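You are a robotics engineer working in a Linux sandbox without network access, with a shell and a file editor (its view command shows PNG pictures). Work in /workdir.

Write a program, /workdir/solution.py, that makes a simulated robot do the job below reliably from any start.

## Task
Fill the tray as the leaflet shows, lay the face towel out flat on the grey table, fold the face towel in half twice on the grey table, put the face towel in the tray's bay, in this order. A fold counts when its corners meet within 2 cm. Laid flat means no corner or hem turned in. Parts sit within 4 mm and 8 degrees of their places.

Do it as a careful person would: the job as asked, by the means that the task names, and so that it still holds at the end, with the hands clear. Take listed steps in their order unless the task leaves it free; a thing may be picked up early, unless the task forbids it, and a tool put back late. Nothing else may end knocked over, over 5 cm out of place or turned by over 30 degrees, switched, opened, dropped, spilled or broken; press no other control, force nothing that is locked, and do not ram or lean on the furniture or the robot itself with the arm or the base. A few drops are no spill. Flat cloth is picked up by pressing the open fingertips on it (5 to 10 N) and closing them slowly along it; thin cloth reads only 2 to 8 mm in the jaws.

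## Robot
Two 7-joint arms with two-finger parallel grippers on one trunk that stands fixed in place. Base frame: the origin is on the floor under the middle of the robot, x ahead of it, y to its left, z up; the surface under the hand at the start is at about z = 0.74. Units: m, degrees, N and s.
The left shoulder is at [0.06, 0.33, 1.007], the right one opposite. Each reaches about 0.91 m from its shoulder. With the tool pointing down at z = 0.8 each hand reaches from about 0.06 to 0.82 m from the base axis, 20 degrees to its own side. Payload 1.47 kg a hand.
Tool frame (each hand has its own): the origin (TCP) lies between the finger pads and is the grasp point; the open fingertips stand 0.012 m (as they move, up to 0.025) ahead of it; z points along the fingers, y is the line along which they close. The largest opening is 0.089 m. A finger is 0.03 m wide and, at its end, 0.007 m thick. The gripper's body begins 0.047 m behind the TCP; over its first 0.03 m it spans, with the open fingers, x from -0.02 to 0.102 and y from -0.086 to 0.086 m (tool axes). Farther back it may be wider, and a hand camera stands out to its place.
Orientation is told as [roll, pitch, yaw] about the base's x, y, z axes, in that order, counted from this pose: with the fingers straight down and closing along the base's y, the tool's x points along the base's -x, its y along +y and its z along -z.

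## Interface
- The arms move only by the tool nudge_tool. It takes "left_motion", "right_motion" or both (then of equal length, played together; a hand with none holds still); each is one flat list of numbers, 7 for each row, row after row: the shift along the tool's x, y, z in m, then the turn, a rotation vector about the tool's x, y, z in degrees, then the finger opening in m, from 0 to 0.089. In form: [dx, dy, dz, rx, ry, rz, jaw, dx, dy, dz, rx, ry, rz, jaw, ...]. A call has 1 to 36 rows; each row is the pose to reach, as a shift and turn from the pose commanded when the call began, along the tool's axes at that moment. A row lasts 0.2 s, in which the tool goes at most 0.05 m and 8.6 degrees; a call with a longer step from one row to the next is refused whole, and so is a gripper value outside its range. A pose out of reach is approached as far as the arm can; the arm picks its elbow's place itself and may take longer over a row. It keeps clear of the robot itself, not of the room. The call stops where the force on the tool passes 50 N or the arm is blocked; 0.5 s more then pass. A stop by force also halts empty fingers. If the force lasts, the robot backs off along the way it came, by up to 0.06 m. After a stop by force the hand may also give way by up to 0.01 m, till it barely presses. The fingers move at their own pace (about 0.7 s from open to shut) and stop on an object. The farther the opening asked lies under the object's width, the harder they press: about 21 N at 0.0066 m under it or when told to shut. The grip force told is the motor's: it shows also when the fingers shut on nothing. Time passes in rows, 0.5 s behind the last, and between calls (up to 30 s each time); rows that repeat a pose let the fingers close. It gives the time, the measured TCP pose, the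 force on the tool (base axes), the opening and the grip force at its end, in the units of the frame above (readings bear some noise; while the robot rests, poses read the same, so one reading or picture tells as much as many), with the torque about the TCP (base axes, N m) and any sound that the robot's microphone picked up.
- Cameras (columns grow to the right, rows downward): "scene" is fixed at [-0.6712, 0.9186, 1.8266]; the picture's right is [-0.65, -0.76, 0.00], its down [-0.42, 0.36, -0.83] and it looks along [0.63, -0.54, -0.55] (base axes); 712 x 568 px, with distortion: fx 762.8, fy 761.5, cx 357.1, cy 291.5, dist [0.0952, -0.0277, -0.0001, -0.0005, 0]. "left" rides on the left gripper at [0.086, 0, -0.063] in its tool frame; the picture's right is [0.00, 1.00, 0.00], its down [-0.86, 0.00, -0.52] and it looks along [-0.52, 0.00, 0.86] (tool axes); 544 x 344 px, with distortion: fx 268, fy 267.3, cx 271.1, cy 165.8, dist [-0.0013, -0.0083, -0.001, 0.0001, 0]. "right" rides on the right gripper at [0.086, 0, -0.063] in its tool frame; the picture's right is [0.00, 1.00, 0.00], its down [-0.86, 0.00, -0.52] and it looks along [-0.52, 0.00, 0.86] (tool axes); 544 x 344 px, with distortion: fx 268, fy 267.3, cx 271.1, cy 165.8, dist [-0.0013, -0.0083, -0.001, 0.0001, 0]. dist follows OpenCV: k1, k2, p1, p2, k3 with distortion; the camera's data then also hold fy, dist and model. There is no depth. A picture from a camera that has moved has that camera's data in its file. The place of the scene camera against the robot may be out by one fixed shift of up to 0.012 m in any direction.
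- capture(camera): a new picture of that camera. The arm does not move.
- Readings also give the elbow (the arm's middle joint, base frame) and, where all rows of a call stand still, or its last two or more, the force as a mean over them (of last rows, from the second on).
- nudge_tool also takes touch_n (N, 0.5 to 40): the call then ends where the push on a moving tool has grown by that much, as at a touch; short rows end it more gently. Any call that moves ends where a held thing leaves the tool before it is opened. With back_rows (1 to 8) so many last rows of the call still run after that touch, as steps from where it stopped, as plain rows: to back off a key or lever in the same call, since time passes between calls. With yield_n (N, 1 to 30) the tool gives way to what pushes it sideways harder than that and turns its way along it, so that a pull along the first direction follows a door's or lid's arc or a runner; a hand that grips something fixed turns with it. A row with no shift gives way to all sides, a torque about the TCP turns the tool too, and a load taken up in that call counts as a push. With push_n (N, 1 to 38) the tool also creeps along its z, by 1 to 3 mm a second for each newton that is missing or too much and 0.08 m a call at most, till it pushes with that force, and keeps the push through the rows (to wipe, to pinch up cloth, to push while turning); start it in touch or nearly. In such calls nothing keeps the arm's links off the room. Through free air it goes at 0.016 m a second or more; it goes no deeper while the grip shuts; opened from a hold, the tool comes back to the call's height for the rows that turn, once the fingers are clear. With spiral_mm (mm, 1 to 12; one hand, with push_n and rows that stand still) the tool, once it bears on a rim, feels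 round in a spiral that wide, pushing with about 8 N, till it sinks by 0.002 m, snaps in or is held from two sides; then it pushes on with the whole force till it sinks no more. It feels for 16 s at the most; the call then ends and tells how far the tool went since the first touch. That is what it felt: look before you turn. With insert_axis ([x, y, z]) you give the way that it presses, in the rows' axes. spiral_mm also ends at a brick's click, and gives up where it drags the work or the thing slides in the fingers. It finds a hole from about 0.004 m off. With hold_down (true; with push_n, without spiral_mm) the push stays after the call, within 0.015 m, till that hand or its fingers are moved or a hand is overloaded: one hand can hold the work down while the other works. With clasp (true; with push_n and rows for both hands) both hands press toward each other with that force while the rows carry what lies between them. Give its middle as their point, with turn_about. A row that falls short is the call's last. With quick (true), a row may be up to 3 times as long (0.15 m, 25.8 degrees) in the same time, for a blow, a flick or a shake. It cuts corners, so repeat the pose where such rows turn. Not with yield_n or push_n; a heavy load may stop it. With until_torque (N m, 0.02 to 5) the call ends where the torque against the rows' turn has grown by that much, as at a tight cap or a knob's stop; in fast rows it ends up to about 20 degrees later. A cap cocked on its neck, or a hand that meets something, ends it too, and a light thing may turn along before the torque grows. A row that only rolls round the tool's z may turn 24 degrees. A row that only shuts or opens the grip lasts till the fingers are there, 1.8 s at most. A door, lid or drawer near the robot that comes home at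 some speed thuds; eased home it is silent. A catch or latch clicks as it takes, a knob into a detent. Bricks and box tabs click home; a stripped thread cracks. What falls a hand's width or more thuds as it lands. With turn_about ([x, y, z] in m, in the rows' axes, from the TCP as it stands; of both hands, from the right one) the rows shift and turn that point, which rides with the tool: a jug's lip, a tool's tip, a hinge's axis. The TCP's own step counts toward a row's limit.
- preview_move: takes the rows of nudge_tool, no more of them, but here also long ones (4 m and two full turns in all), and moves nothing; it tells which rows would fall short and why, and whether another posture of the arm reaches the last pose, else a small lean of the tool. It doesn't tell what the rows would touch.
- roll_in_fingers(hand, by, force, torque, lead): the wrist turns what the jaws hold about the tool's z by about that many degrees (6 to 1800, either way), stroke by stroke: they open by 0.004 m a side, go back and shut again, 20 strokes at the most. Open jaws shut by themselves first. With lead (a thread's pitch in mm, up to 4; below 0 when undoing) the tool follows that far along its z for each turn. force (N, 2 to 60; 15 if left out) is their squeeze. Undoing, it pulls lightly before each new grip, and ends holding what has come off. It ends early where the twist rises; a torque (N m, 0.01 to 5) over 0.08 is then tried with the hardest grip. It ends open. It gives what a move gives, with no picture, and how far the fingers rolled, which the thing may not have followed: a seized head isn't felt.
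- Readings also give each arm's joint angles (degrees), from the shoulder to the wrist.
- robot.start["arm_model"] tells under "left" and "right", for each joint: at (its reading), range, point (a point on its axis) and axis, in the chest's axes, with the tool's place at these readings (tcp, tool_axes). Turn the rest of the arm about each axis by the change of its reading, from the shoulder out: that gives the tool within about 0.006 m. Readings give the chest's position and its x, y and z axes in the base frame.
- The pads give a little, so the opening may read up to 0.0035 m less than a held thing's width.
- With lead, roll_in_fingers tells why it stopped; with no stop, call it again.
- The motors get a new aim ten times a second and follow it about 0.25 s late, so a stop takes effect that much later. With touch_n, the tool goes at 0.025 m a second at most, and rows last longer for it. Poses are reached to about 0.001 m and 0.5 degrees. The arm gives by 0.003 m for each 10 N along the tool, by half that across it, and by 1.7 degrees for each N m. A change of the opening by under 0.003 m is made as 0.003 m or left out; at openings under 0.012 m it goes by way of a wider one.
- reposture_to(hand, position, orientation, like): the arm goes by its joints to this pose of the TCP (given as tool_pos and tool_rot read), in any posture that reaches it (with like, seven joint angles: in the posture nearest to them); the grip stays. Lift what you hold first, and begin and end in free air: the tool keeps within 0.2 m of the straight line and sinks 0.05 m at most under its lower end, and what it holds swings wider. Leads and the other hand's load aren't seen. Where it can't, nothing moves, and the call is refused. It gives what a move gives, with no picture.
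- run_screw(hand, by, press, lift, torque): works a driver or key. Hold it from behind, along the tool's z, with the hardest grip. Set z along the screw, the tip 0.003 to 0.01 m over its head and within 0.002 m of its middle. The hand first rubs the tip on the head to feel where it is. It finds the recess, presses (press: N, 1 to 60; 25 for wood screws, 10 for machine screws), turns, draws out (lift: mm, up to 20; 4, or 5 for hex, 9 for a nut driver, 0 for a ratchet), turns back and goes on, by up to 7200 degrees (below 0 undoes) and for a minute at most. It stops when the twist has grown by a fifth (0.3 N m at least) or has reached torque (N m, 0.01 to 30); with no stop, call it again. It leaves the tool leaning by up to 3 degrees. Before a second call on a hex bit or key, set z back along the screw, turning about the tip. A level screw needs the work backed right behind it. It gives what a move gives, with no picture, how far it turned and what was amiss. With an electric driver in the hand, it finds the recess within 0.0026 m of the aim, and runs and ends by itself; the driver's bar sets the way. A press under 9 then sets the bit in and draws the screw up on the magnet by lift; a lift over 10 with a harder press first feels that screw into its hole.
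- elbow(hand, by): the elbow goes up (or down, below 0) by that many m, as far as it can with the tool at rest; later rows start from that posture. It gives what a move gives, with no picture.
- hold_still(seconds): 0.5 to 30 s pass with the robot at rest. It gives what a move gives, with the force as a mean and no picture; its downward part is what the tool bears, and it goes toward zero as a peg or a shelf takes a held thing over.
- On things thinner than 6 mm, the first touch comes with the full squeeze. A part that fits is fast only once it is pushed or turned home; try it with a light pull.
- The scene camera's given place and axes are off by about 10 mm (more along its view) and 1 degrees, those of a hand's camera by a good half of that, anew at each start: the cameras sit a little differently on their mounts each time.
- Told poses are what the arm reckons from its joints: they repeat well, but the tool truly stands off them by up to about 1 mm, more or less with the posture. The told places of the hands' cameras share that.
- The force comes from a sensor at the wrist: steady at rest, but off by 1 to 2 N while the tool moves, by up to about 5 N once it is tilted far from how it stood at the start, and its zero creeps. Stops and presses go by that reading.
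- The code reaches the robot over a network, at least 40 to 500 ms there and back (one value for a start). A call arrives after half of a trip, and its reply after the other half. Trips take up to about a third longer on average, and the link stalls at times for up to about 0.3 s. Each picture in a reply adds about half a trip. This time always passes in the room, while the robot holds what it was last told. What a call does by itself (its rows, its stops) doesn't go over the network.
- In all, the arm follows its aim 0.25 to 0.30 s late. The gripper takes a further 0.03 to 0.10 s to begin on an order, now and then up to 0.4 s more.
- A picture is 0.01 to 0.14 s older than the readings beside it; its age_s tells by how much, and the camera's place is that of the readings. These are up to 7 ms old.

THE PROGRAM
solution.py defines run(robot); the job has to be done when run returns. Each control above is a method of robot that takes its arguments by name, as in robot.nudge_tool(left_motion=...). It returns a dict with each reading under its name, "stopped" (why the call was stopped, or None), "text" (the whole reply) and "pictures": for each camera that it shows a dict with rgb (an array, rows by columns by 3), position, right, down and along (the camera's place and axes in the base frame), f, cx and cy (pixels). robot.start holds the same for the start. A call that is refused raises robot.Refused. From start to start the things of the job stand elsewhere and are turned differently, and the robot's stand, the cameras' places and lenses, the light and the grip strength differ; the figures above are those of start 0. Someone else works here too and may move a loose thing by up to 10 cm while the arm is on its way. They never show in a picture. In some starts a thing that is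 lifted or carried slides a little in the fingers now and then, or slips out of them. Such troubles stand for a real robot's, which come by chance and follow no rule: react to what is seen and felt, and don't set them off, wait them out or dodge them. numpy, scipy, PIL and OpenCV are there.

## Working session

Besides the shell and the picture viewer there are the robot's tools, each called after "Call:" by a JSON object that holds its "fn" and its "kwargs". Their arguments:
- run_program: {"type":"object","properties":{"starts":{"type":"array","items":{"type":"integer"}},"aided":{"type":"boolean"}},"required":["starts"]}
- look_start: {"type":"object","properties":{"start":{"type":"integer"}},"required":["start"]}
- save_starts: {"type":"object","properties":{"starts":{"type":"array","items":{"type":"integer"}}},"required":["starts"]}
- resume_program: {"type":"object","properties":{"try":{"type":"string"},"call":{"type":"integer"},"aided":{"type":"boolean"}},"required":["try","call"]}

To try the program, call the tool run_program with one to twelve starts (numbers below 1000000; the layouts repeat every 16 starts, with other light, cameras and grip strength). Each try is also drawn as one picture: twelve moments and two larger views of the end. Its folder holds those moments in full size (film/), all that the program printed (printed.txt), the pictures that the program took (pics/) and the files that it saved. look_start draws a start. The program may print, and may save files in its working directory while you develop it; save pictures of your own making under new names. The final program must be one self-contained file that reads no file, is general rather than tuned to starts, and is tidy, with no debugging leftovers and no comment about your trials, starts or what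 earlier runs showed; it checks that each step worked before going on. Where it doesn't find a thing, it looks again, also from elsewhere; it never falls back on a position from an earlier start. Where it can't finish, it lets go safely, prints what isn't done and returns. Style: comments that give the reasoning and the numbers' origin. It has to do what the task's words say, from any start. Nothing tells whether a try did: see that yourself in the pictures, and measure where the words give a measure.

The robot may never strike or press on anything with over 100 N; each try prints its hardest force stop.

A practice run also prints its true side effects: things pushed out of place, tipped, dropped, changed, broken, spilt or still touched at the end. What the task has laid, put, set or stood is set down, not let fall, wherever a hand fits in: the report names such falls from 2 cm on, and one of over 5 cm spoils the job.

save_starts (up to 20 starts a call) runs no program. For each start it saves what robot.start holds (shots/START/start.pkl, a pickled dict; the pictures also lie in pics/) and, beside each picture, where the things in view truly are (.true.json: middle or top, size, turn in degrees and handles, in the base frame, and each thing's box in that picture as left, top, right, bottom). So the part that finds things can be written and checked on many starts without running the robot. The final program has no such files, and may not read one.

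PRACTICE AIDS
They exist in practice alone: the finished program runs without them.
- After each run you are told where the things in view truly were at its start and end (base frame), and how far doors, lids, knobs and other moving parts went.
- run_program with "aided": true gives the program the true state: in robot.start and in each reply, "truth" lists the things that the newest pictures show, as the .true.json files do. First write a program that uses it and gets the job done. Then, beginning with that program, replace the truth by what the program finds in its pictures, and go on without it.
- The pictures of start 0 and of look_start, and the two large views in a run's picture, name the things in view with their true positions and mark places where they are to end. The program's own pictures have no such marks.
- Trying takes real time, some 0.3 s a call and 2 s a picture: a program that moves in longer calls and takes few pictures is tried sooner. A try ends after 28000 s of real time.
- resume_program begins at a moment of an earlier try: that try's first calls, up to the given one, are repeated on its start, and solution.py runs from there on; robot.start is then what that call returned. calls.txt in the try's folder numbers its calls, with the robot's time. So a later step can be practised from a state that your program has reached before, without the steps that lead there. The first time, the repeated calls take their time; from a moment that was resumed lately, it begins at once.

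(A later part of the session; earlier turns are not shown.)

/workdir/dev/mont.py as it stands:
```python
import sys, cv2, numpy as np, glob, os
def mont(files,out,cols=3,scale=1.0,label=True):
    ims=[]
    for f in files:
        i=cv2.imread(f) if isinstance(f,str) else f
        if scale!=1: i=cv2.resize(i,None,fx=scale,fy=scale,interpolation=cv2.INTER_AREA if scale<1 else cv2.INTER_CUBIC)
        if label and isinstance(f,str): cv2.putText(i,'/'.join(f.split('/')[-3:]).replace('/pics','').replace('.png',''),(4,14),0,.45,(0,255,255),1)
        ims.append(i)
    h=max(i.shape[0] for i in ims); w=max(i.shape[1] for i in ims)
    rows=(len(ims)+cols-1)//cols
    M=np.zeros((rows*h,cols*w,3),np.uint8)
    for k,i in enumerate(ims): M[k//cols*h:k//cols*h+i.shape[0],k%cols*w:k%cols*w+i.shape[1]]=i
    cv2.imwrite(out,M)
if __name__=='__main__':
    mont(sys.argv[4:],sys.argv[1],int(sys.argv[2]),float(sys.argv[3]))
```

View /workdir/tmp/m.png

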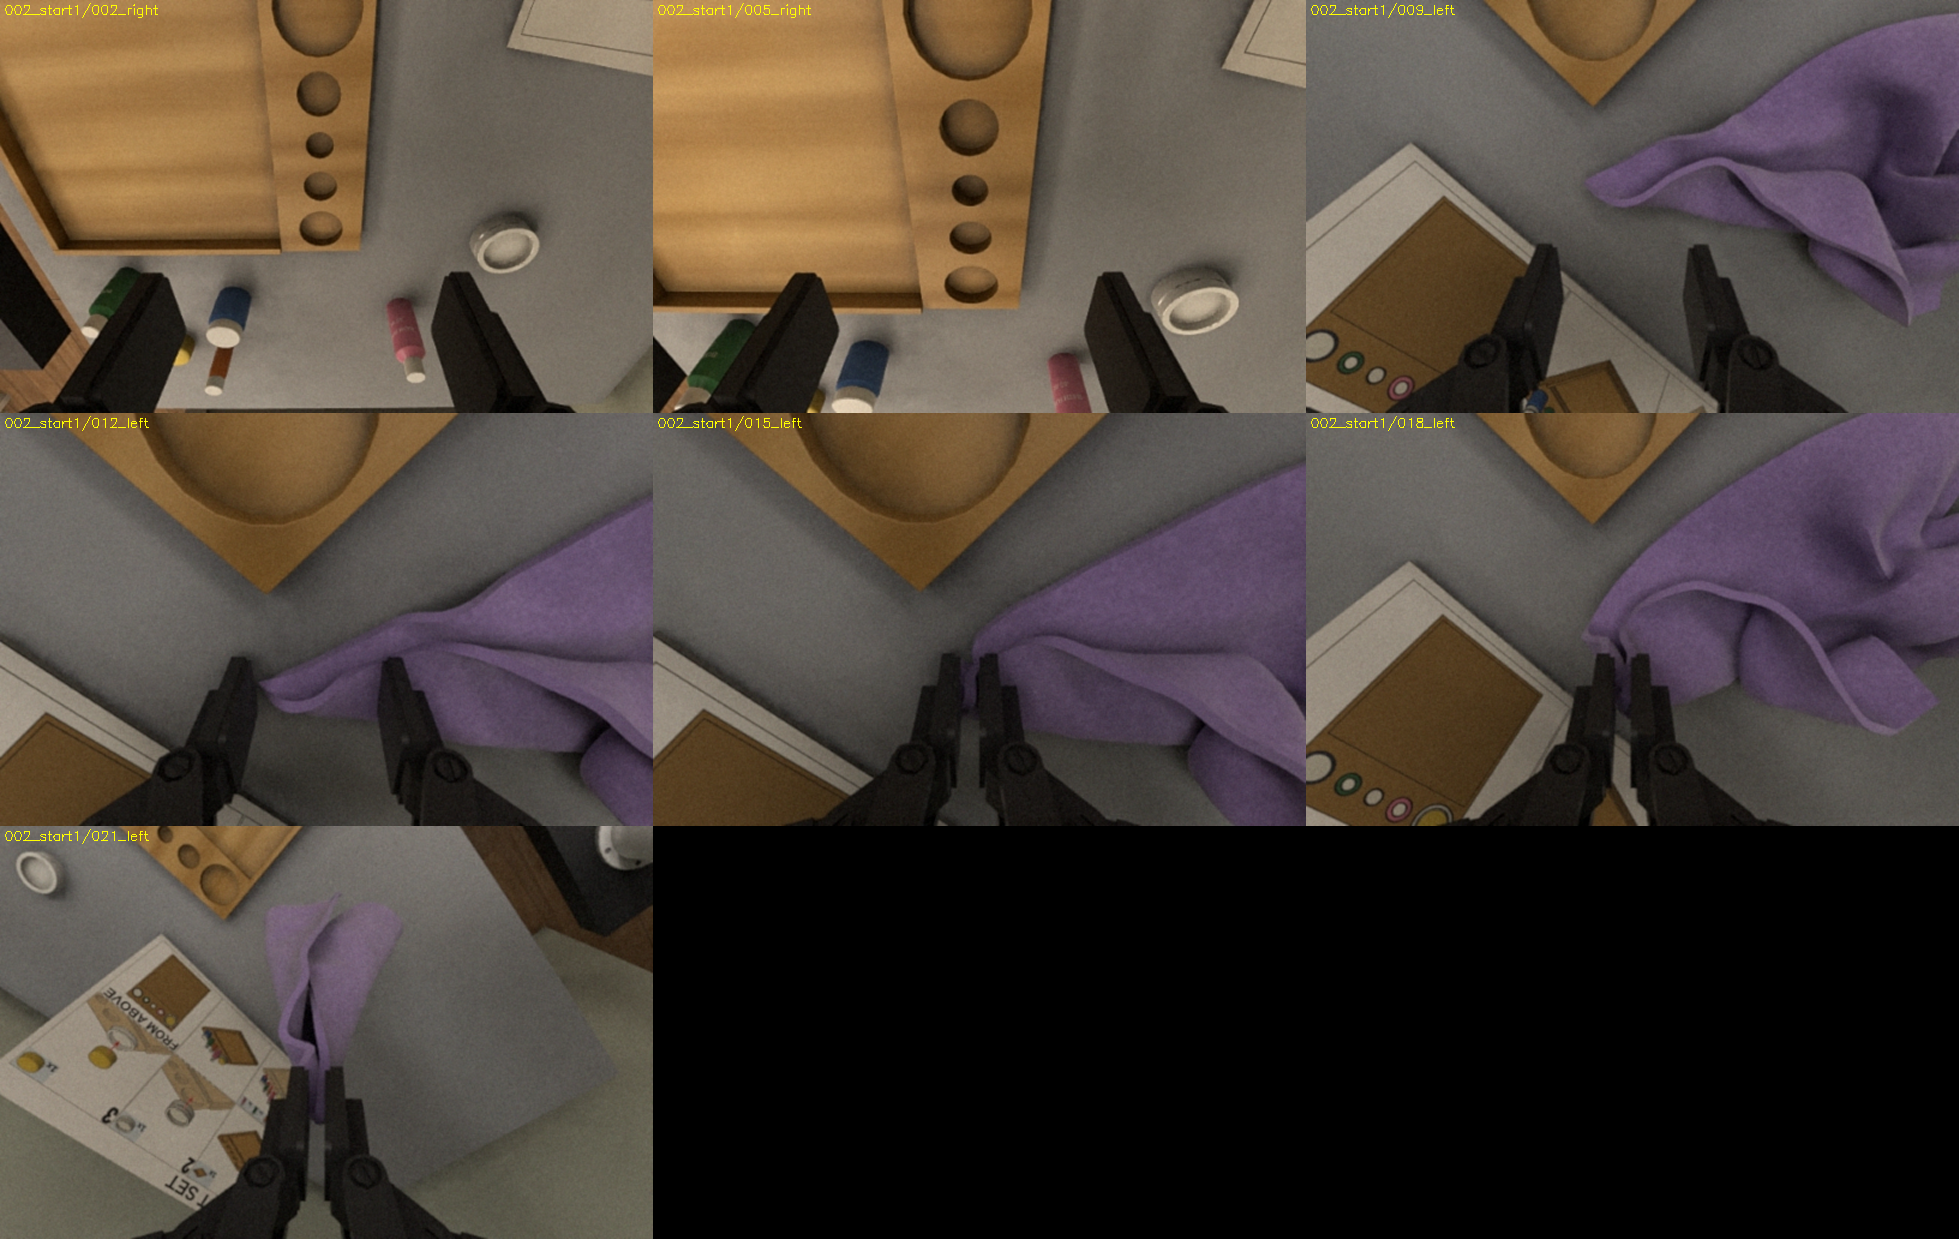

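```bash
cd /workdir && cat > dev/base.py <<'EOF'
import numpy as np, cv2, time, pickle, os, json
from scipy.spatial.transform import Rotation as Rot
R0 = np.diag([-1., 1., -1.])
UP=np.array([0,0,1.])
TABLE=.74
SH={'left':np.array([.06,.33,1.007]),'right':np.array([.06,-.33,1.007])}
def unit(v): v=np.asarray(v,float); return v/max(np.linalg.norm(v),1e-12)
def head(a): return np.array([np.cos(np.radians(a)),np.sin(np.radians(a)),0.])
def ang(v): return float(np.degrees(np.arctan2(v[1],v[0])))
def wrap(a): return (a+180)%360-180
def rpy(r=0,p=0,y=0): return Rot.from_euler('xyz',[r,p,y],degrees=True).as_matrix()@R0
def ori(yaw, tilt=0., toward=0.):
    return Rot.from_rotvec(np.cross(head(toward),UP)*np.radians(tilt)).as_matrix()@rpy(0,0,yaw)
def split(R):
    z=R[:,2]; ax=np.cross(-UP,z); s=np.linalg.norm(ax)
    sw=ax/s*np.arctan2(s,-z[2]) if s>1e-9 else np.zeros(3)
    x=Rot.from_rotvec(-sw).as_matrix()@R[:,0]
    return ang(-x),sw
def join(yaw,sw): return Rot.from_rotvec(sw).as_matrix()@rpy(0,0,yaw)
def tipfwd(j): return np.interp(j,[0,.02,.04,.06,.075,.089],[.025,.025,.0238,.021,.0172,.012])
class Bot:
    def __init__(s, robot):
        s.r=robot; s.last=robot.start; s.jaw={h:(min(.089,robot.start[h+'_width']) if robot.start[h+'_gripper_force']<2 else 0) for h in('left','right')}
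        s.n=0; s.tr=robot.start.get('truth'); s.log=[]
    def pose(s,h):
        return np.array(s.last[h+'_tool_pos']), rpy(*s.last[h+'_tool_rot'])
    def call(s,name,**k):
        o=getattr(s.r,name)(**k); s.n+=1
        if 'left_tool_pos' in o: s.last=o
        if 'truth' in o: s.tr=o['truth']
        if o.get('stopped') and 'as was asked' not in o['stopped']: print('  stopped:',s.n,o['stopped'])
        return o
    def rows(s,h,path):
        p0,Ra=s.pose(h); out=[]
        for p,R,j in path:
            out+=list(Ra.T@(p-p0))+list(Rot.from_matrix(Ra.T@R).as_rotvec(degrees=True))+[float(np.clip(j,0,.089))]
        return [float(v) for v in out]
    def move(s,left=None,right=None,step=.04,dstep=8.,**k):
        W={h:w for h,w in(('left',left),('right',right)) if w is not None}
        W={h:(w if isinstance(w,list) else [w]) for h,w in W.items()}
        cur={h:(*s.pose(h),s.jaw[h]) for h in W}; P={h:[] for h in W}
        for i in range(len(next(iter(W.values())))):
            nx={}; n=1; tw={}
            for h in W:
                w=list(W[h][i])+[None]*3
                nx[h]=tuple(cur[h][q] if w[q] is None else (np.array(w[q],float) if q<2 else w[q]) for q in range(3))
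                (y0,s0),(y1,s1)=split(cur[h][1]),split(nx[h][1])
                a0,a1=ang(cur[h][0]-SH[h]),ang(nx[h][0]-SH[h])
                q7=s.last[h+'_joint angles'][6]
                if i==0: mid=a0+180+(q7 if h=='left' else -q7); y0=mid+wrap(y0-mid)
                else: y0=a0+(y0-a0)%360
                y1=a1+(y1-a1)%360
                if abs(wrap(y1-y0))<20: y1=y0+wrap(y1-y0)
                tw[h]=(y0,y1,s0,s1)
                n=max(n,int(np.ceil(np.linalg.norm(nx[h][0]-cur[h][0])/step)),int(np.ceil(np.hypot(y1-y0,np.degrees(np.linalg.norm(s1-s0)))/dstep)))
            for h in W:
                a,b=cur[h],nx[h]; y0,y1,s0,s1=tw[h]
                for q in range(1,n+1):
                    f=q/n; P[h].append((a[0]+f*(b[0]-a[0]),join(y0+f*(y1-y0),s0+f*(s1-s0)),a[2]+f*(b[2]-a[2])))
            cur=nx
        N=len(next(iter(P.values()))); m=int(np.ceil(N/np.ceil(N/36)))
        for i in range(0,N,m):
            o=s.call('nudge_tool',**{h+'_motion':s.rows(h,P[h][i:i+m]) for h in W},**k)
            for h in W: s.jaw[h]=P[h][i:i+m][-1][2]
            if o.get('stopped'): break
        else:
            for h in W:
                e=np.linalg.norm(s.pose(h)[0]-P[h][-1][0]); ea=Rot.from_matrix(s.pose(h)[1].T@P[h][-1][1]).magnitude()*57.3
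                if e>.005 or ea>2: print('  short',s.n,h,round(e,3),round(ea,1),s.last[h+'_joint angles'],[l for l in o['text'].split('\n') if 'short' in l or 'row' in l])
        return o
    def cap(s,c,tag=''):
        o=s.call('capture',camera=c); p=dict(o['pictures'][c]); p['cam']=c; p['tag']=tag; p['n']=s.n
        p['tool']={h:s.pose(h) for h in SH}; p['jaw']=dict(s.jaw); p['truth']=s.truth() if s.tr else None
        s.log.append(p); pickle.dump(p,open('p%03d_%s_%s.pkl'%(s.n,c,tag),'wb')); return p
    def truth(s):
        return {t['name']:t for t in (s.tr['things'] if isinstance(s.tr,dict) else s.tr)}
    def corners(s): return np.array(s.truth()['face towel']['own_corners'])
    def down(s,h,cam,yaw=None):
        """tool pose that puts the camera at cam looking straight down"""
        if yaw is None: yaw=ang(np.array(cam)-SH[h])+180
        R=ori(yaw,31.3,yaw+180); return (np.array(cam)-R@np.array([.086,0,-.063]),R,.089)
    def pinch(s,h,g,R,jaw=.05,force=7,n=6,above=.05):
        z=R[:,2]; tip=lambda zz: np.array([g[0],g[1],zz])-z*tipfwd(jaw)
        s.move(**{h:(tip(TABLE+.1),R,jaw)})
        s.move(**{h:(tip(TABLE+above),R,jaw)})
        s.move(**{h:(tip(TABLE-.005),R,jaw)},touch_n=3,step=.005)
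        zt=(s.pose(h)[0]+z*tipfwd(jaw))[2]-TABLE
        rows=[]
        for j in np.linspace(jaw,0,n+1)[1:]: rows+=[0,0,0,0,0,0,float(j)]
        o=s.call('nudge_tool',**{h+'_motion':rows},push_n=force); s.jaw[h]=0
        print('pinch',s.n,h,'touch %.4f'%zt,'end %.4f'%((s.pose(h)[0]+z*.025)[2]-TABLE),'w',o[h+'_width'],o[h+'_gripper_force'],'t',o['t'])
EOF
cat > dev/e2.py <<'EOF'
def run(robot):
    b=Bot(robot); t0=time.time()
    T=b.truth(); bay=np.array(T["tray's bay"]['top']); edge=bay[0]-.151; y0=bay[1]+.118
    tw=T['face towel']; c=np.array(tw['centre'])
    b.move(left=b.down('left',[c[0],c[1],1.08],170),right=([.35,-.35,1.08],ori(-180)))
    for d in ([0,0,0],[.03,0,0],[0,.03,0],[-.03,0,0]):
        b.move(left=b.down('left',np.array([c[0],c[1],1.04])+d,170)); b.cap('left','start')
    C=b.corners(); i=np.argmax(C[:,0]); k=C[i]; d=c-k; d[2]=0; d=unit(d); g=k+d*.022
    yaw=ang(d)-90
    if abs(wrap(yaw-ang(g-SH['left'])))<30: yaw+=180
    r=np.linalg.norm((g-SH['left'])[:2])
    b.pinch('left',g,ori(yaw,0 if r<.69 else 15,ang(g-SH['left'])))
    b.move(left=(b.pose('left')[0]+UP*.1,),step=.025)
    top=np.array([edge+.17,y0+.12,1.23])
    b.move(left=(top,ori(90)),step=.03)
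    a=ang(top-SH['right'])
    for yaw in (45,105,165,225):
        b.move(left=(top,ori(yaw)),right=(top-head(a)*.27-UP*.27,ori(a+180,110,a)) if 0 else None,dstep=6)
        b.cap('scene','hang'); b.cap('left','hang'); print('hang',yaw,(b.corners()-top).round(3).tolist())
        path=[(top-UP*.05,),(top+[0,.15,-.25],),(top+[0,.36,-.44],)]
        b.move(left=path,step=.025)
        for dd in ([0,0,0],[.03,0,0]):
            b.move(right=b.down('right',np.array([top[0],y0+.15,1.08])+dd)); b.cap('right','laid')
        print('laid',yaw,b.corners().tolist(),b.truth()['face towel']['lies_open'])
        b.move(right=([.4,-.25,1.08],ori(-150)))
        b.move(left=[(top+[0,.25,-.15],),(top,)],step=.035)
    print('real',time.time()-t0)
EOF
cat dev/base.py dev/e2.py > solution.py
```

```text
(no output)
```

Call:
{"fn": "run_program", "kwargs": {"starts": [1,3,4,6], "aided": true}}

```text
start 1: the program ran to its end; ended at 109 s after 55 calls; force stops 0; side effects: gt towel is still touched; picture: runs/003_start1/film.png
truly, at the start (base frame, m): small soap dish middle [0.73, -0.233, 0.751], turned 152.0 degrees; bath foam bottle middle [0.642, -0.333, 0.782], turned -134.0 degrees; lip balm stick middle [0.431, -0.398, 0.771], turned -15.0 degrees; body oil bottle middle [0.346, -0.281, 0.776], turned -133.0 degrees; foot soak jar middle [0.454, -0.317, 0.766], turned -40.0 degrees; round guest soap middle [0.371, -0.397, 0.751], turned 55.0 degrees; face towel middle [0.505, 0.151, 0.761], its own corners [[0.489, 0.205, 0.743], [0.401, 0.146, 0.743], [0.629, 0.029, 0.753], [0.518, 0.242, 0.783]], 31% lying open; grey table top [0.62, 0.109, 0.74], turned 90.0 degrees; tray's bay top [0.411, -0.117, 0.746], turned 90.0 degrees; guest tray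 middle [0.445, -0.116, 0.751], turned -90.0 degrees; leaflet middle [0.806, 0.139, 0.873], turned -97.0 degrees
truly, at the end (base frame, m): small soap dish middle [0.73, -0.233, 0.751], turned 152.0 degrees; bath foam bottle middle [0.642, -0.333, 0.782], turned -134.0 degrees; lip balm stick middle [0.431, -0.398, 0.771], turned -15.0 degrees; body oil bottle middle [0.346, -0.281, 0.776], turned -133.0 degrees; foot soak jar middle [0.454, -0.317, 0.766], turned -40.0 degrees; round guest soap middle [0.371, -0.397, 0.751], turned 55.0 degrees; face towel middle [0.421, 0.096, 1.019], its own corners [[0.4, 0.07, 0.829], [0.369, 0.119, 0.946], [0.43, 0.123, 1.207], [0.493, 0.077, 0.965]], 12% lying open; grey table top [0.62, 0.109, 0.74], turned 90.0 degrees; tray's bay top [0.411, -0.117, 0.746], turned 90.0 degrees; guest tray middle [0.445, -0.116, 0.751], turned -90.0 degrees
pinch 13 left touch 0.0081 end 0.0062 w 0.0051 18.8 t 21.1
  short 14 left 0.005 0.4 [23.4, 35.0, 5.2, 85.1, -3.6, 59.9, -104.8] []
hang 45 [[0.033, 0.005, -0.408], [0.053, -0.03, -0.287], [-0.003, -0.006, -0.023], [-0.055, 0.038, -0.269]]
laid 45 [[0.468, 0.147, 0.746], [0.399, 0.241, 0.758], [0.425, 0.478, 0.769], [0.385, 0.307, 0.744]] 0.45
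hang 105 [[-0.01, 0.028, -0.407], [0.052, 0.036, -0.291], [0.002, -0.004, -0.023], [-0.027, -0.044, -0.266]]
laid 105 [[0.444, 0.196, 0.746], [0.46, 0.281, 0.747], [0.432, 0.477, 0.768], [0.36, 0.266, 0.77]] 0.4
hang 165 [[-0.01, -0.015, -0.405], [-0.004, 0.06, -0.289], [0.004, 0.0, -0.023], [0.027, -0.051, -0.267]]
laid 165 [[0.416, 0.147, 0.744], [0.435, 0.342, 0.743], [0.434, 0.483, 0.769], [0.438, 0.236, 0.754]] 0.49
hang 225 [[-0.007, -0.019, -0.406], [-0.063, 0.038, -0.276], [0.002, 0.003, -0.023], [0.066, -0.024, -0.266]]
laid 225 [[0.427, 0.11, 0.743], [0.377, 0.284, 0.743], [0.433, 0.483, 0.766], [0.494, 0.24, 0.759]] 0.48
real 256.0726776123047

start 3: the program ran to its end; ended at 107 s after 55 calls; force stops 0; side effects: gt towel is still touched; picture: runs/003_start3/film.png
truly, at the start (base frame, m): small soap dish middle [0.587, -0.301, 0.751], turned -178.0 degrees; bath foam bottle middle [0.421, -0.366, 0.782], turned -103.0 degrees; lip balm stick middle [0.506, -0.355, 0.771], turned -40.0 degrees; body oil bottle middle [0.549, -0.449, 0.776], turned -22.0 degrees; foot soak jar middle [0.459, -0.302, 0.766], turned -82.0 degrees; round guest soap middle [0.642, -0.393, 0.751], turned 115.0 degrees; face towel middle [0.582, 0.253, 0.758], its own corners [[0.542, 0.292, 0.743], [0.472, 0.217, 0.743], [0.719, 0.157, 0.743], [0.587, 0.359, 0.747]], 43% lying open; grey table top [0.67, 0.109, 0.74], turned 90.0 degrees; tray's bay top [0.461, -0.116, 0.746], turned 90.0 degrees; guest tray middle [0.495, -0.116, 0.751], turned -90.0 degrees
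truly, at the end (base frame, m): small soap dish middle [0.587, -0.301, 0.751], turned -178.0 degrees; bath foam bottle middle [0.421, -0.366, 0.782], turned -103.0 degrees; lip balm stick middle [0.506, -0.355, 0.771], turned -40.0 degrees; body oil bottle middle [0.549, -0.449, 0.776], turned -22.0 degrees; foot soak jar middle [0.459, -0.302, 0.766], turned -82.0 degrees; round guest soap middle [0.642, -0.393, 0.751], turned 115.0 degrees; face towel middle [0.488, 0.118, 1.003], its own corners [[0.507, 0.057, 0.81], [0.419, 0.138, 0.957], [0.48, 0.121, 1.204], [0.501, 0.067, 0.944]], 13% lying open; grey table top [0.67, 0.109, 0.74], turned 90.0 degrees; tray's bay top [0.461, -0.116, 0.746], turned 90.0 degrees; guest tray middle [0.495, -0.116, 0.751], turned -90.0 degrees
pinch 13 left touch 0.0049 end 0.0036 w 0.0076 3.3 t 24.9
  short 14 left 0.005 0.5 [9.3, 44.1, 7.4, 70.6, -5.7, 65.6, -108.3] []
hang 45 [[0.014, 0.037, -0.42], [0.023, -0.084, -0.275], [0.001, 0.0, -0.024], [0.035, 0.056, -0.284]]
laid 45 [[0.484, 0.166, 0.745], [0.334, 0.266, 0.746], [0.482, 0.482, 0.766], [0.555, 0.245, 0.761]] 0.5
hang 105 [[-0.007, 0.048, -0.419], [0.084, -0.033, -0.275], [-0.0, 0.003, -0.025], [-0.003, 0.078, -0.284]]
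laid 105 [[0.491, 0.176, 0.749], [0.574, 0.25, 0.743], [0.48, 0.483, 0.764], [0.465, 0.323, 0.743]] 0.34
hang 165 [[-0.018, -0.026, -0.422], [0.004, 0.077, -0.273], [-0.002, 0.001, -0.026], [-0.045, -0.04, -0.287]]
laid 165 [[0.439, 0.12, 0.749], [0.592, 0.243, 0.745], [0.477, 0.483, 0.763], [0.396, 0.277, 0.745]] 0.46
hang 225 [[0.009, -0.036, -0.423], [-0.07, 0.045, -0.269], [-0.002, -0.001, -0.025], [0.02, -0.052, -0.287]]
laid 225 [[0.486, 0.106, 0.743], [0.463, 0.361, 0.743], [0.475, 0.482, 0.765], [0.405, 0.245, 0.765]] 0.45
real 239.16871190071106

start 4: the program ran to its end; ended at 125 s after 55 calls; force stops 0; side effects: gt towel is still touched; picture: runs/003_start4/film.png
truly, at the start (base frame, m): small soap dish middle [0.347, -0.463, 0.751], turned -158.0 degrees; bath foam bottle middle [0.471, -0.324, 0.782], turned 50.0 degrees; lip balm stick middle [0.635, -0.459, 0.771], turned -105.0 degrees; body oil bottle middle [0.744, -0.301, 0.776], turned 115.0 degrees; foot soak jar middle [0.396, -0.385, 0.766], turned -176.0 degrees; round guest soap middle [0.582, -0.417, 0.751], turned 75.0 degrees; face towel middle [0.489, 0.144, 0.758], its own corners [[0.453, 0.208, 0.743], [0.371, 0.123, 0.743], [0.61, 0.029, 0.743], [0.518, 0.266, 0.745]], 43% lying open; grey table top [0.62, 0.059, 0.74], turned 90.0 degrees; tray's bay top [0.411, -0.167, 0.746], turned 90.0 degrees; guest tray middle [0.445, -0.166, 0.751], turned -90.0 degrees
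truly, at the end (base frame, m): small soap dish middle [0.347, -0.463, 0.751], turned -158.0 degrees; bath foam bottle middle [0.471, -0.324, 0.782], turned 50.0 degrees; lip balm stick middle [0.635, -0.459, 0.771], turned -105.0 degrees; body oil bottle middle [0.744, -0.301, 0.776], turned 115.0 degrees; foot soak jar middle [0.396, -0.385, 0.766], turned -176.0 degrees; round guest soap middle [0.582, -0.417, 0.751], turned 75.0 degrees; face towel middle [0.434, 0.068, 1.005], its own corners [[0.41, 0.061, 0.813], [0.503, -0.004, 0.968], [0.426, 0.07, 1.205], [0.395, 0.103, 0.946]], 11% lying open; grey table top [0.62, 0.059, 0.74], turned 90.0 degrees; tray's bay top [0.411, -0.167, 0.746], turned 90.0 degrees; guest tray middle [0.445, -0.166, 0.751], turned -90.0 degrees
pinch 13 left touch 0.0047 end 0.0031 w 0.0066 3.6 t 29.2
  short 14 left 0.005 0.3 [12.5, 33.4, 19.7, 90.3, -12.5, 58.6, -97.6] []
hang 45 [[0.004, 0.009, -0.425], [-0.088, 0.016, -0.271], [0.001, -0.001, -0.025], [0.076, -0.02, -0.28]]
laid 45 [[0.426, 0.076, 0.743], [0.367, 0.196, 0.743], [0.43, 0.431, 0.765], [0.513, 0.272, 0.743]] 0.41
hang 105 [[0.009, 0.007, -0.424], [-0.077, -0.02, -0.263], [0.001, 0.002, -0.025], [0.045, 0.047, -0.285]]
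laid 105 [[0.457, 0.099, 0.743], [0.359, 0.178, 0.758], [0.432, 0.433, 0.765], [0.452, 0.294, 0.743]] 0.45
hang 165 [[0.005, 0.01, -0.425], [-0.038, -0.066, -0.268], [-0.002, 0.002, -0.026], [0.012, 0.057, -0.286]]
laid 165 [[0.496, 0.124, 0.743], [0.549, 0.196, 0.747], [0.427, 0.432, 0.764], [0.388, 0.226, 0.743]] 0.49
hang 225 [[-0.012, 0.024, -0.424], [0.082, -0.058, -0.262], [-0.003, -0.001, -0.025], [-0.031, 0.05, -0.282]]
laid 225 [[0.444, 0.128, 0.743], [0.53, 0.255, 0.743], [0.427, 0.428, 0.763], [0.354, 0.187, 0.743]] 0.42
real 272.2007164955139

start 6: the program ran to its end; ended at 125 s after 55 calls; force stops 0; side effects: gt towel is still touched; picture: runs/003_start6/film.png
truly, at the start (base frame, m): small soap dish middle [0.75, -0.361, 0.751], turned -162.0 degrees; bath foam bottle middle [0.88, -0.253, 0.782], turned 1.0 degrees; lip balm stick middle [0.53, -0.309, 0.771], turned -5.0 degrees; body oil bottle middle [0.587, -0.323, 0.776], turned -175.0 degrees; foot soak jar middle [0.646, -0.356, 0.766], turned 121.0 degrees; round guest soap middle [0.709, -0.251, 0.751], turned 60.0 degrees; face towel middle [0.633, 0.264, 0.757], its own corners [[0.599, 0.331, 0.743], [0.51, 0.251, 0.743], [0.748, 0.189, 0.743], [0.751, 0.354, 0.745]], 41% lying open; grey table top [0.77, 0.159, 0.74], turned 90.0 degrees; tray's bay top [0.561, -0.066, 0.746], turned 90.0 degrees; guest tray middle [0.595, -0.066, 0.751], turned -90.0 degrees
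truly, at the end (base frame, m): small soap dish middle [0.75, -0.361, 0.751], turned -162.0 degrees; bath foam bottle middle [0.88, -0.253, 0.782], turned 1.0 degrees; lip balm stick middle [0.53, -0.309, 0.771], turned -5.0 degrees; body oil bottle middle [0.587, -0.323, 0.776], turned -175.0 degrees; foot soak jar middle [0.646, -0.356, 0.766], turned 121.0 degrees; round guest soap middle [0.709, -0.251, 0.751], turned 60.0 degrees; face towel middle [0.576, 0.208, 0.974], its own corners [[0.496, 0.135, 0.927], [0.624, 0.267, 0.78], [0.501, 0.126, 0.925], [0.58, 0.189, 1.2]], 19% lying open; grey table top [0.77, 0.159, 0.74], turned 90.0 degrees; guest tray middle [0.595, -0.066, 0.751], turned -90.0 degrees
 16 left 0.025 38.9 [14.4, 37.0, 6.4, 21.7, -4.9, 121.2, -79.2] ['left hand out of reach, approached as far as the arm can: row 2 (row 2: the arm is stretched; short by 0.003 m and 3.0 degrees)']
hang 45 [[-0.087, 0.021, -0.314], [0.049, 0.027, -0.469], [-0.106, 0.008, -0.311], [0.006, 0.008, -0.043]]
laid 45 [[0.495, 0.332, 0.744], [0.615, 0.202, 0.743], [0.478, 0.274, 0.744], [0.58, 0.53, 0.768]] 0.46
  short 25 left 0.023 0.0 [14.6, 36.1, 1.4, 21.1, -1.1, 122.7, -81.2] ['left hand out of reach, approached as far as the arm can: row 18 (row 18: the arm is stretched; short by 0.024 m and 0.0 degrees)']
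  short 26 left 0.021 18.5 [15.0, 33.5, 0.8, 25.9, -0.6, 120.5, -78.2] ['left hand out of reach, approached as far as the arm can: row 1 (row 1: the arm is stretched; short by 0.004 m and 3.0 degrees)']
hang 105 [[-0.109, 0.048, -0.299], [0.068, 0.012, -0.456], [-0.108, 0.033, -0.304], [-0.001, 0.016, -0.033]]
laid 105 [[0.485, 0.311, 0.744], [0.659, 0.25, 0.743], [0.491, 0.274, 0.747], [0.581, 0.531, 0.77]] 0.44
  short 35 left 0.022 0.0 [14.8, 35.7, 1.5, 21.8, -1.1, 122.3, -78.2] ['left hand out of reach, approached as far as the arm can: row 18 (row 18: the arm is stretched; short by 0.022 m and 0.0 degrees)']
  short 36 left 0.018 61.9 [15.8, 33.5, -0.8, 25.5, 0.3, 120.6, -61.5] ['left hand out of reach, approached as far as the arm can: row 4 (row 4: the arm is stretched; short by 0.003 m and 6.0 degrees)']
hang 165 [[-0.115, -0.027, -0.293], [0.07, 0.035, -0.45], [-0.109, -0.036, -0.3], [-0.002, 0.014, -0.032]]
laid 165 [[0.476, 0.32, 0.743], [0.649, 0.245, 0.743], [0.475, 0.275, 0.746], [0.579, 0.531, 0.769]] 0.44
  short 45 left 0.022 0.1 [15.0, 34.7, 0.6, 23.6, -0.5, 121.4, -61.7] ['left hand out of reach, approached as far as the arm can: row 18 (row 18: the arm is stretched; short by 0.022 m and 0.0 degrees)']
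  short 46 left 0.018 95.7 [16.2, 32.8, -1.9, 26.7, 1.0, 120.0, -35.6] ['left hand out of reach, approached as far as the arm can: row 5 (row 5: the arm is stretched; short by 0.002 m and 3.0 degrees)']
hang 225 [[-0.076, -0.078, -0.292], [0.043, 0.052, -0.456], [-0.071, -0.089, -0.296], [-0.002, 0.014, -0.031]]
laid 225 [[0.504, 0.273, 0.773], [0.577, 0.223, 0.743], [0.586, 0.247, 0.751], [0.581, 0.531, 0.77]] 0.35
  short 55 left 0.021 0.0 [15.0, 34.2, 0.7, 24.2, -0.7, 121.0, -35.6] ['left hand out of reach, approached as far as the arm can: row 18 (row 18: the arm is stretched; short by 0.021 m and 0.0 degrees)']
real 254.06328511238098
```

```bash
cd /workdir; ls runs
```

```text
002_start1
003_start1
003_start3
003_start4
003_start6
```

```bash
cd /workdir; cat > dev/view.py <<'EOF'
import sys, cv2, numpy as np, glob, pickle
sys.path.insert(0,'/workdir/dev')
from mont import mont
def proj(p,X):
    X=np.atleast_2d(X)-p['position']; x=X@p['right']; y=X@p['down']; z=X@p['along']
    return np.c_[p['cx']+p['f']*x/z,p['cy']+p['fy']*y/z]
def draw(f,mark=True):
    p=pickle.load(open(f,'rb')); im=np.ascontiguousarray(p['rgb'][...,::-1])
    if mark and p.get('truth') and 'face towel' in p['truth']:
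        for i,u in enumerate(proj(p,np.array(p['truth']['face towel']['own_corners']))):
            if np.abs(u).max()<3000: cv2.circle(im,tuple(int(v) for v in u),5,[(0,0,255),(0,255,0),(255,255,0),(0,255,255)][i],1)
    cv2.putText(im,f.split('/')[-2][-11:]+' '+f.split('/')[-1][:-4],(4,14),0,.45,(0,255,255),1)
    return im
if __name__=='__main__':
    fs=sys.argv[4:]
    mont([draw(f) for f in fs],sys.argv[1],int(sys.argv[2]),float(sys.argv[3]))
EOF
python3 dev/view.py tmp/m.png 4 0.9 $(for s in 1 3 4 6; do ls runs/003_start$s/*laid.pkl | awk 'NR%2==1'; done)
```

```text
(no output)
```

View /workdir/tmp/m.png

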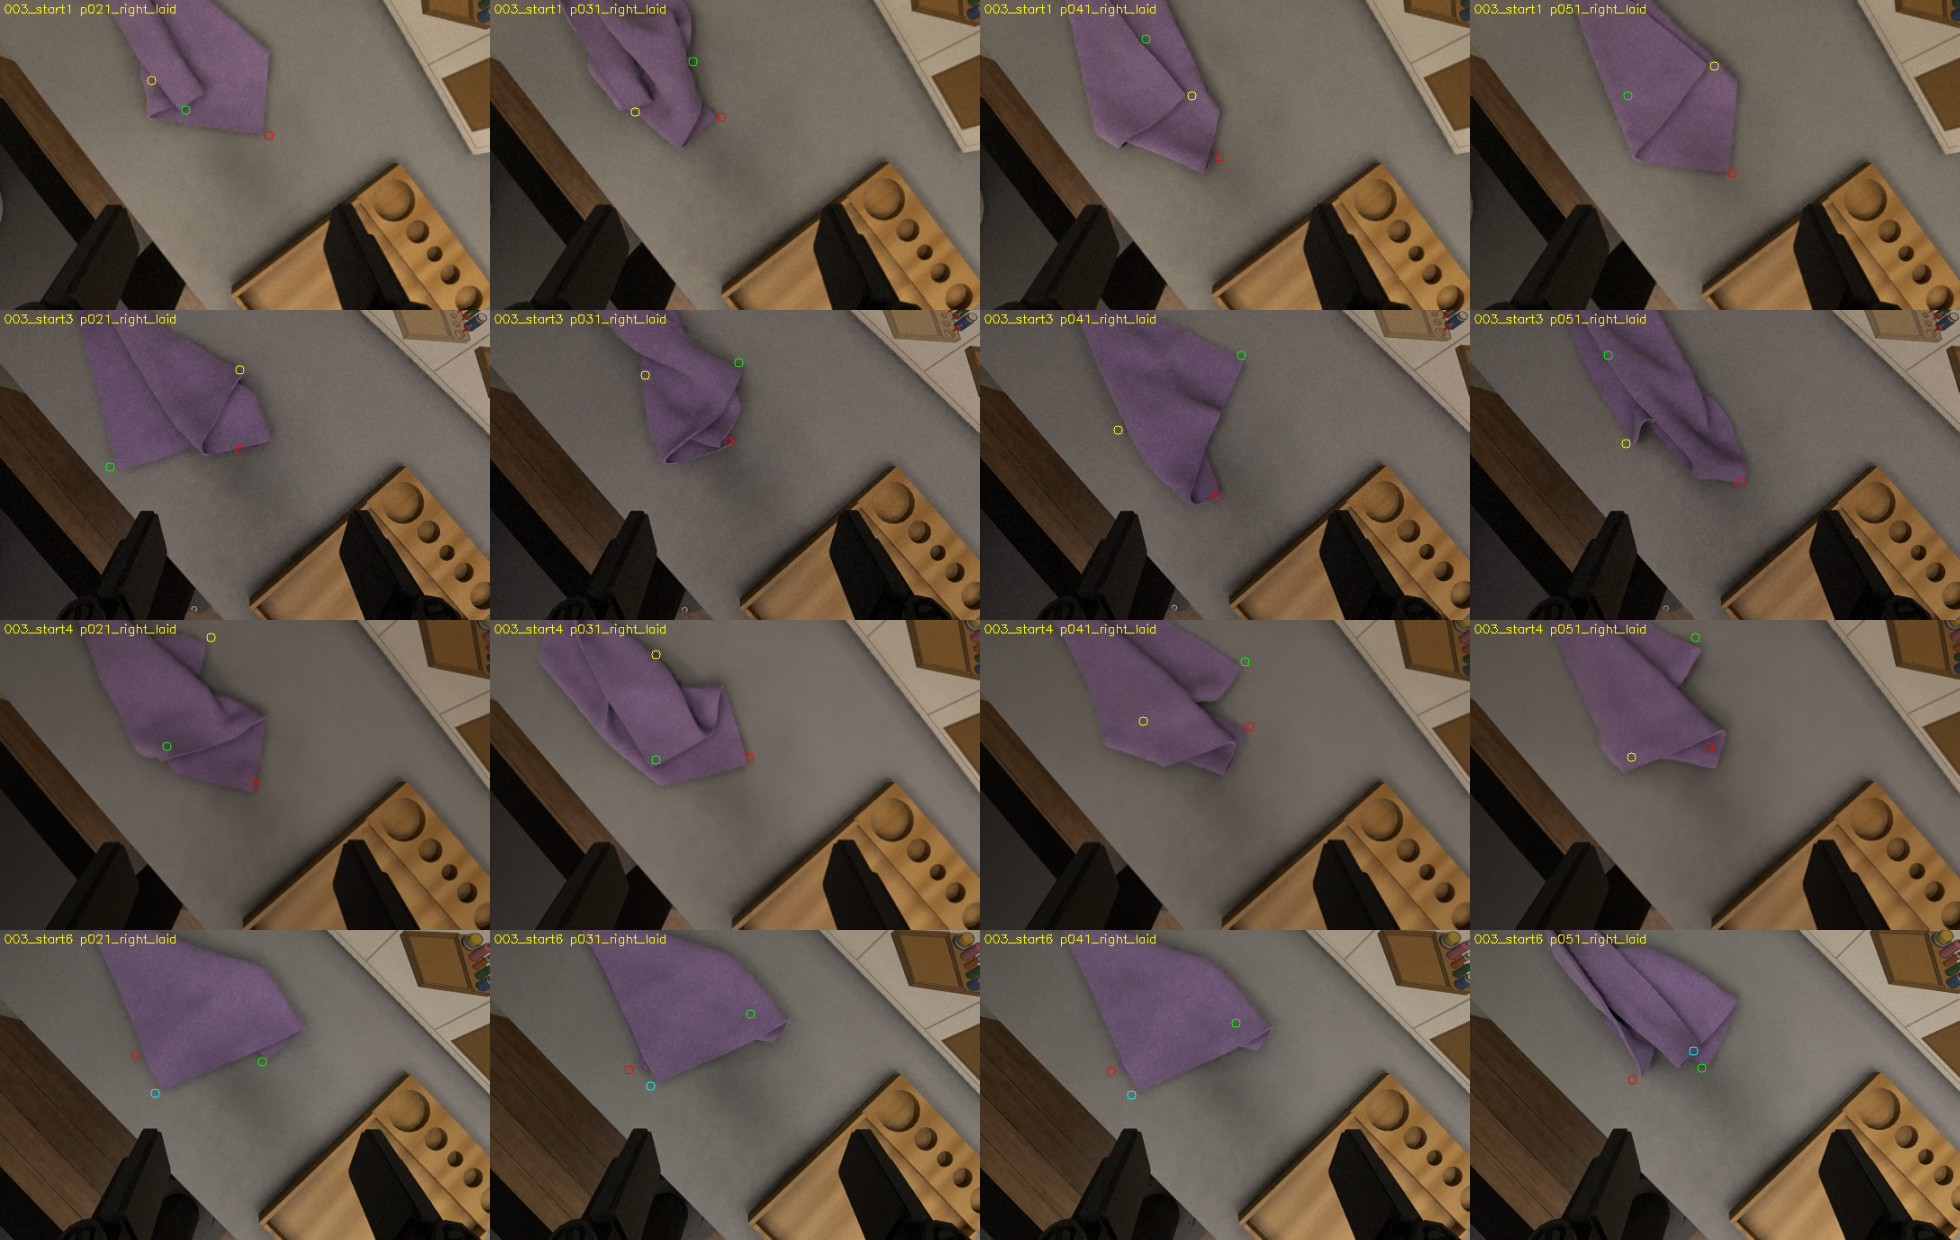

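```bash
cd /workdir; cat > dev/st1.py <<'EOF'
import sys, cv2, numpy as np, glob, pickle, time
sys.path.insert(0,'/workdir/dev')
from mont import mont
from view import draw
def proj(p,X):
    X=X-p['position']; z=X@p['along']; x=X@p['right']/z; y=X@p['down']/z
    k1,k2,p1,p2,k3=p['dist']; r=x*x+y*y; s=1+k1*r+k2*r*r
    return np.stack([p['cx']+p['f']*(x*s+2*p1*x*y+p2*(r+2*x*x)),p['cy']+p['fy']*(y*s+p1*(r+2*y*y)+2*p2*x*y)],-1)
def sweep(ps,c,half=.16,res=.001,hs=np.arange(-.01,.085,.0015)):
    g=np.arange(-half,half,res); X=np.stack(np.meshgrid(c[0]-g,c[1]-g,indexing='ij'),-1)
    G=[]
    for p in ps:
        a=np.log(p['rgb'].astype(np.float32).sum(2)+20); a=cv2.GaussianBlur(a,(0,0),.7)-cv2.GaussianBlur(a,(0,0),4)
        a=a/np.sqrt(cv2.GaussianBlur(a*a,(0,0),3)+1e-5)
        G.append(a)
    cost=[]
    for h in hs:
        P=np.dstack([X,np.full(X.shape[:2],.74+h)])
        W=np.array([cv2.remap(a,proj(p,P).astype(np.float32),None,cv2.INTER_LINEAR) for a,p in zip(G,ps)])
        cost.append(cv2.GaussianBlur(W.var(0),(0,0),3)/(cv2.GaussianBlur((W*W).mean(0),(0,0),3)+.01))
    cost=np.array(cost); H=hs[cost.argmin(0)]
    P=np.dstack([X,.74+H]); O=cv2.remap(ps[0]['rgb'][...,::-1],proj(ps[0],P).astype(np.float32),None,cv2.INTER_LINEAR)
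    return H,O,cost.min(0)
out=[]
for s in (1,3,4,6):
    fs=sorted(glob.glob(f'runs/003_start{s}/*start.pkl')); ps=[pickle.load(open(f,'rb')) for f in fs]
    t=time.time(); H,O,c=sweep(ps,ps[0]['truth']['face towel']['centre']); print(time.time()-t,np.median(c))
    out+=[draw(fs[0]),O,cv2.applyColorMap(np.clip((H+.01)/.07*255,0,255).astype(np.uint8),cv2.COLORMAP_TURBO)]
mont(out,'tmp/m.png',3,1.1)
EOF
python3 dev/st1.py
```

```text
1.08119535446167 0.46001208
0.7318689823150635 0.4332472
0.7660837173461914 0.30957317
0.7214596271514893 0.1633372
```

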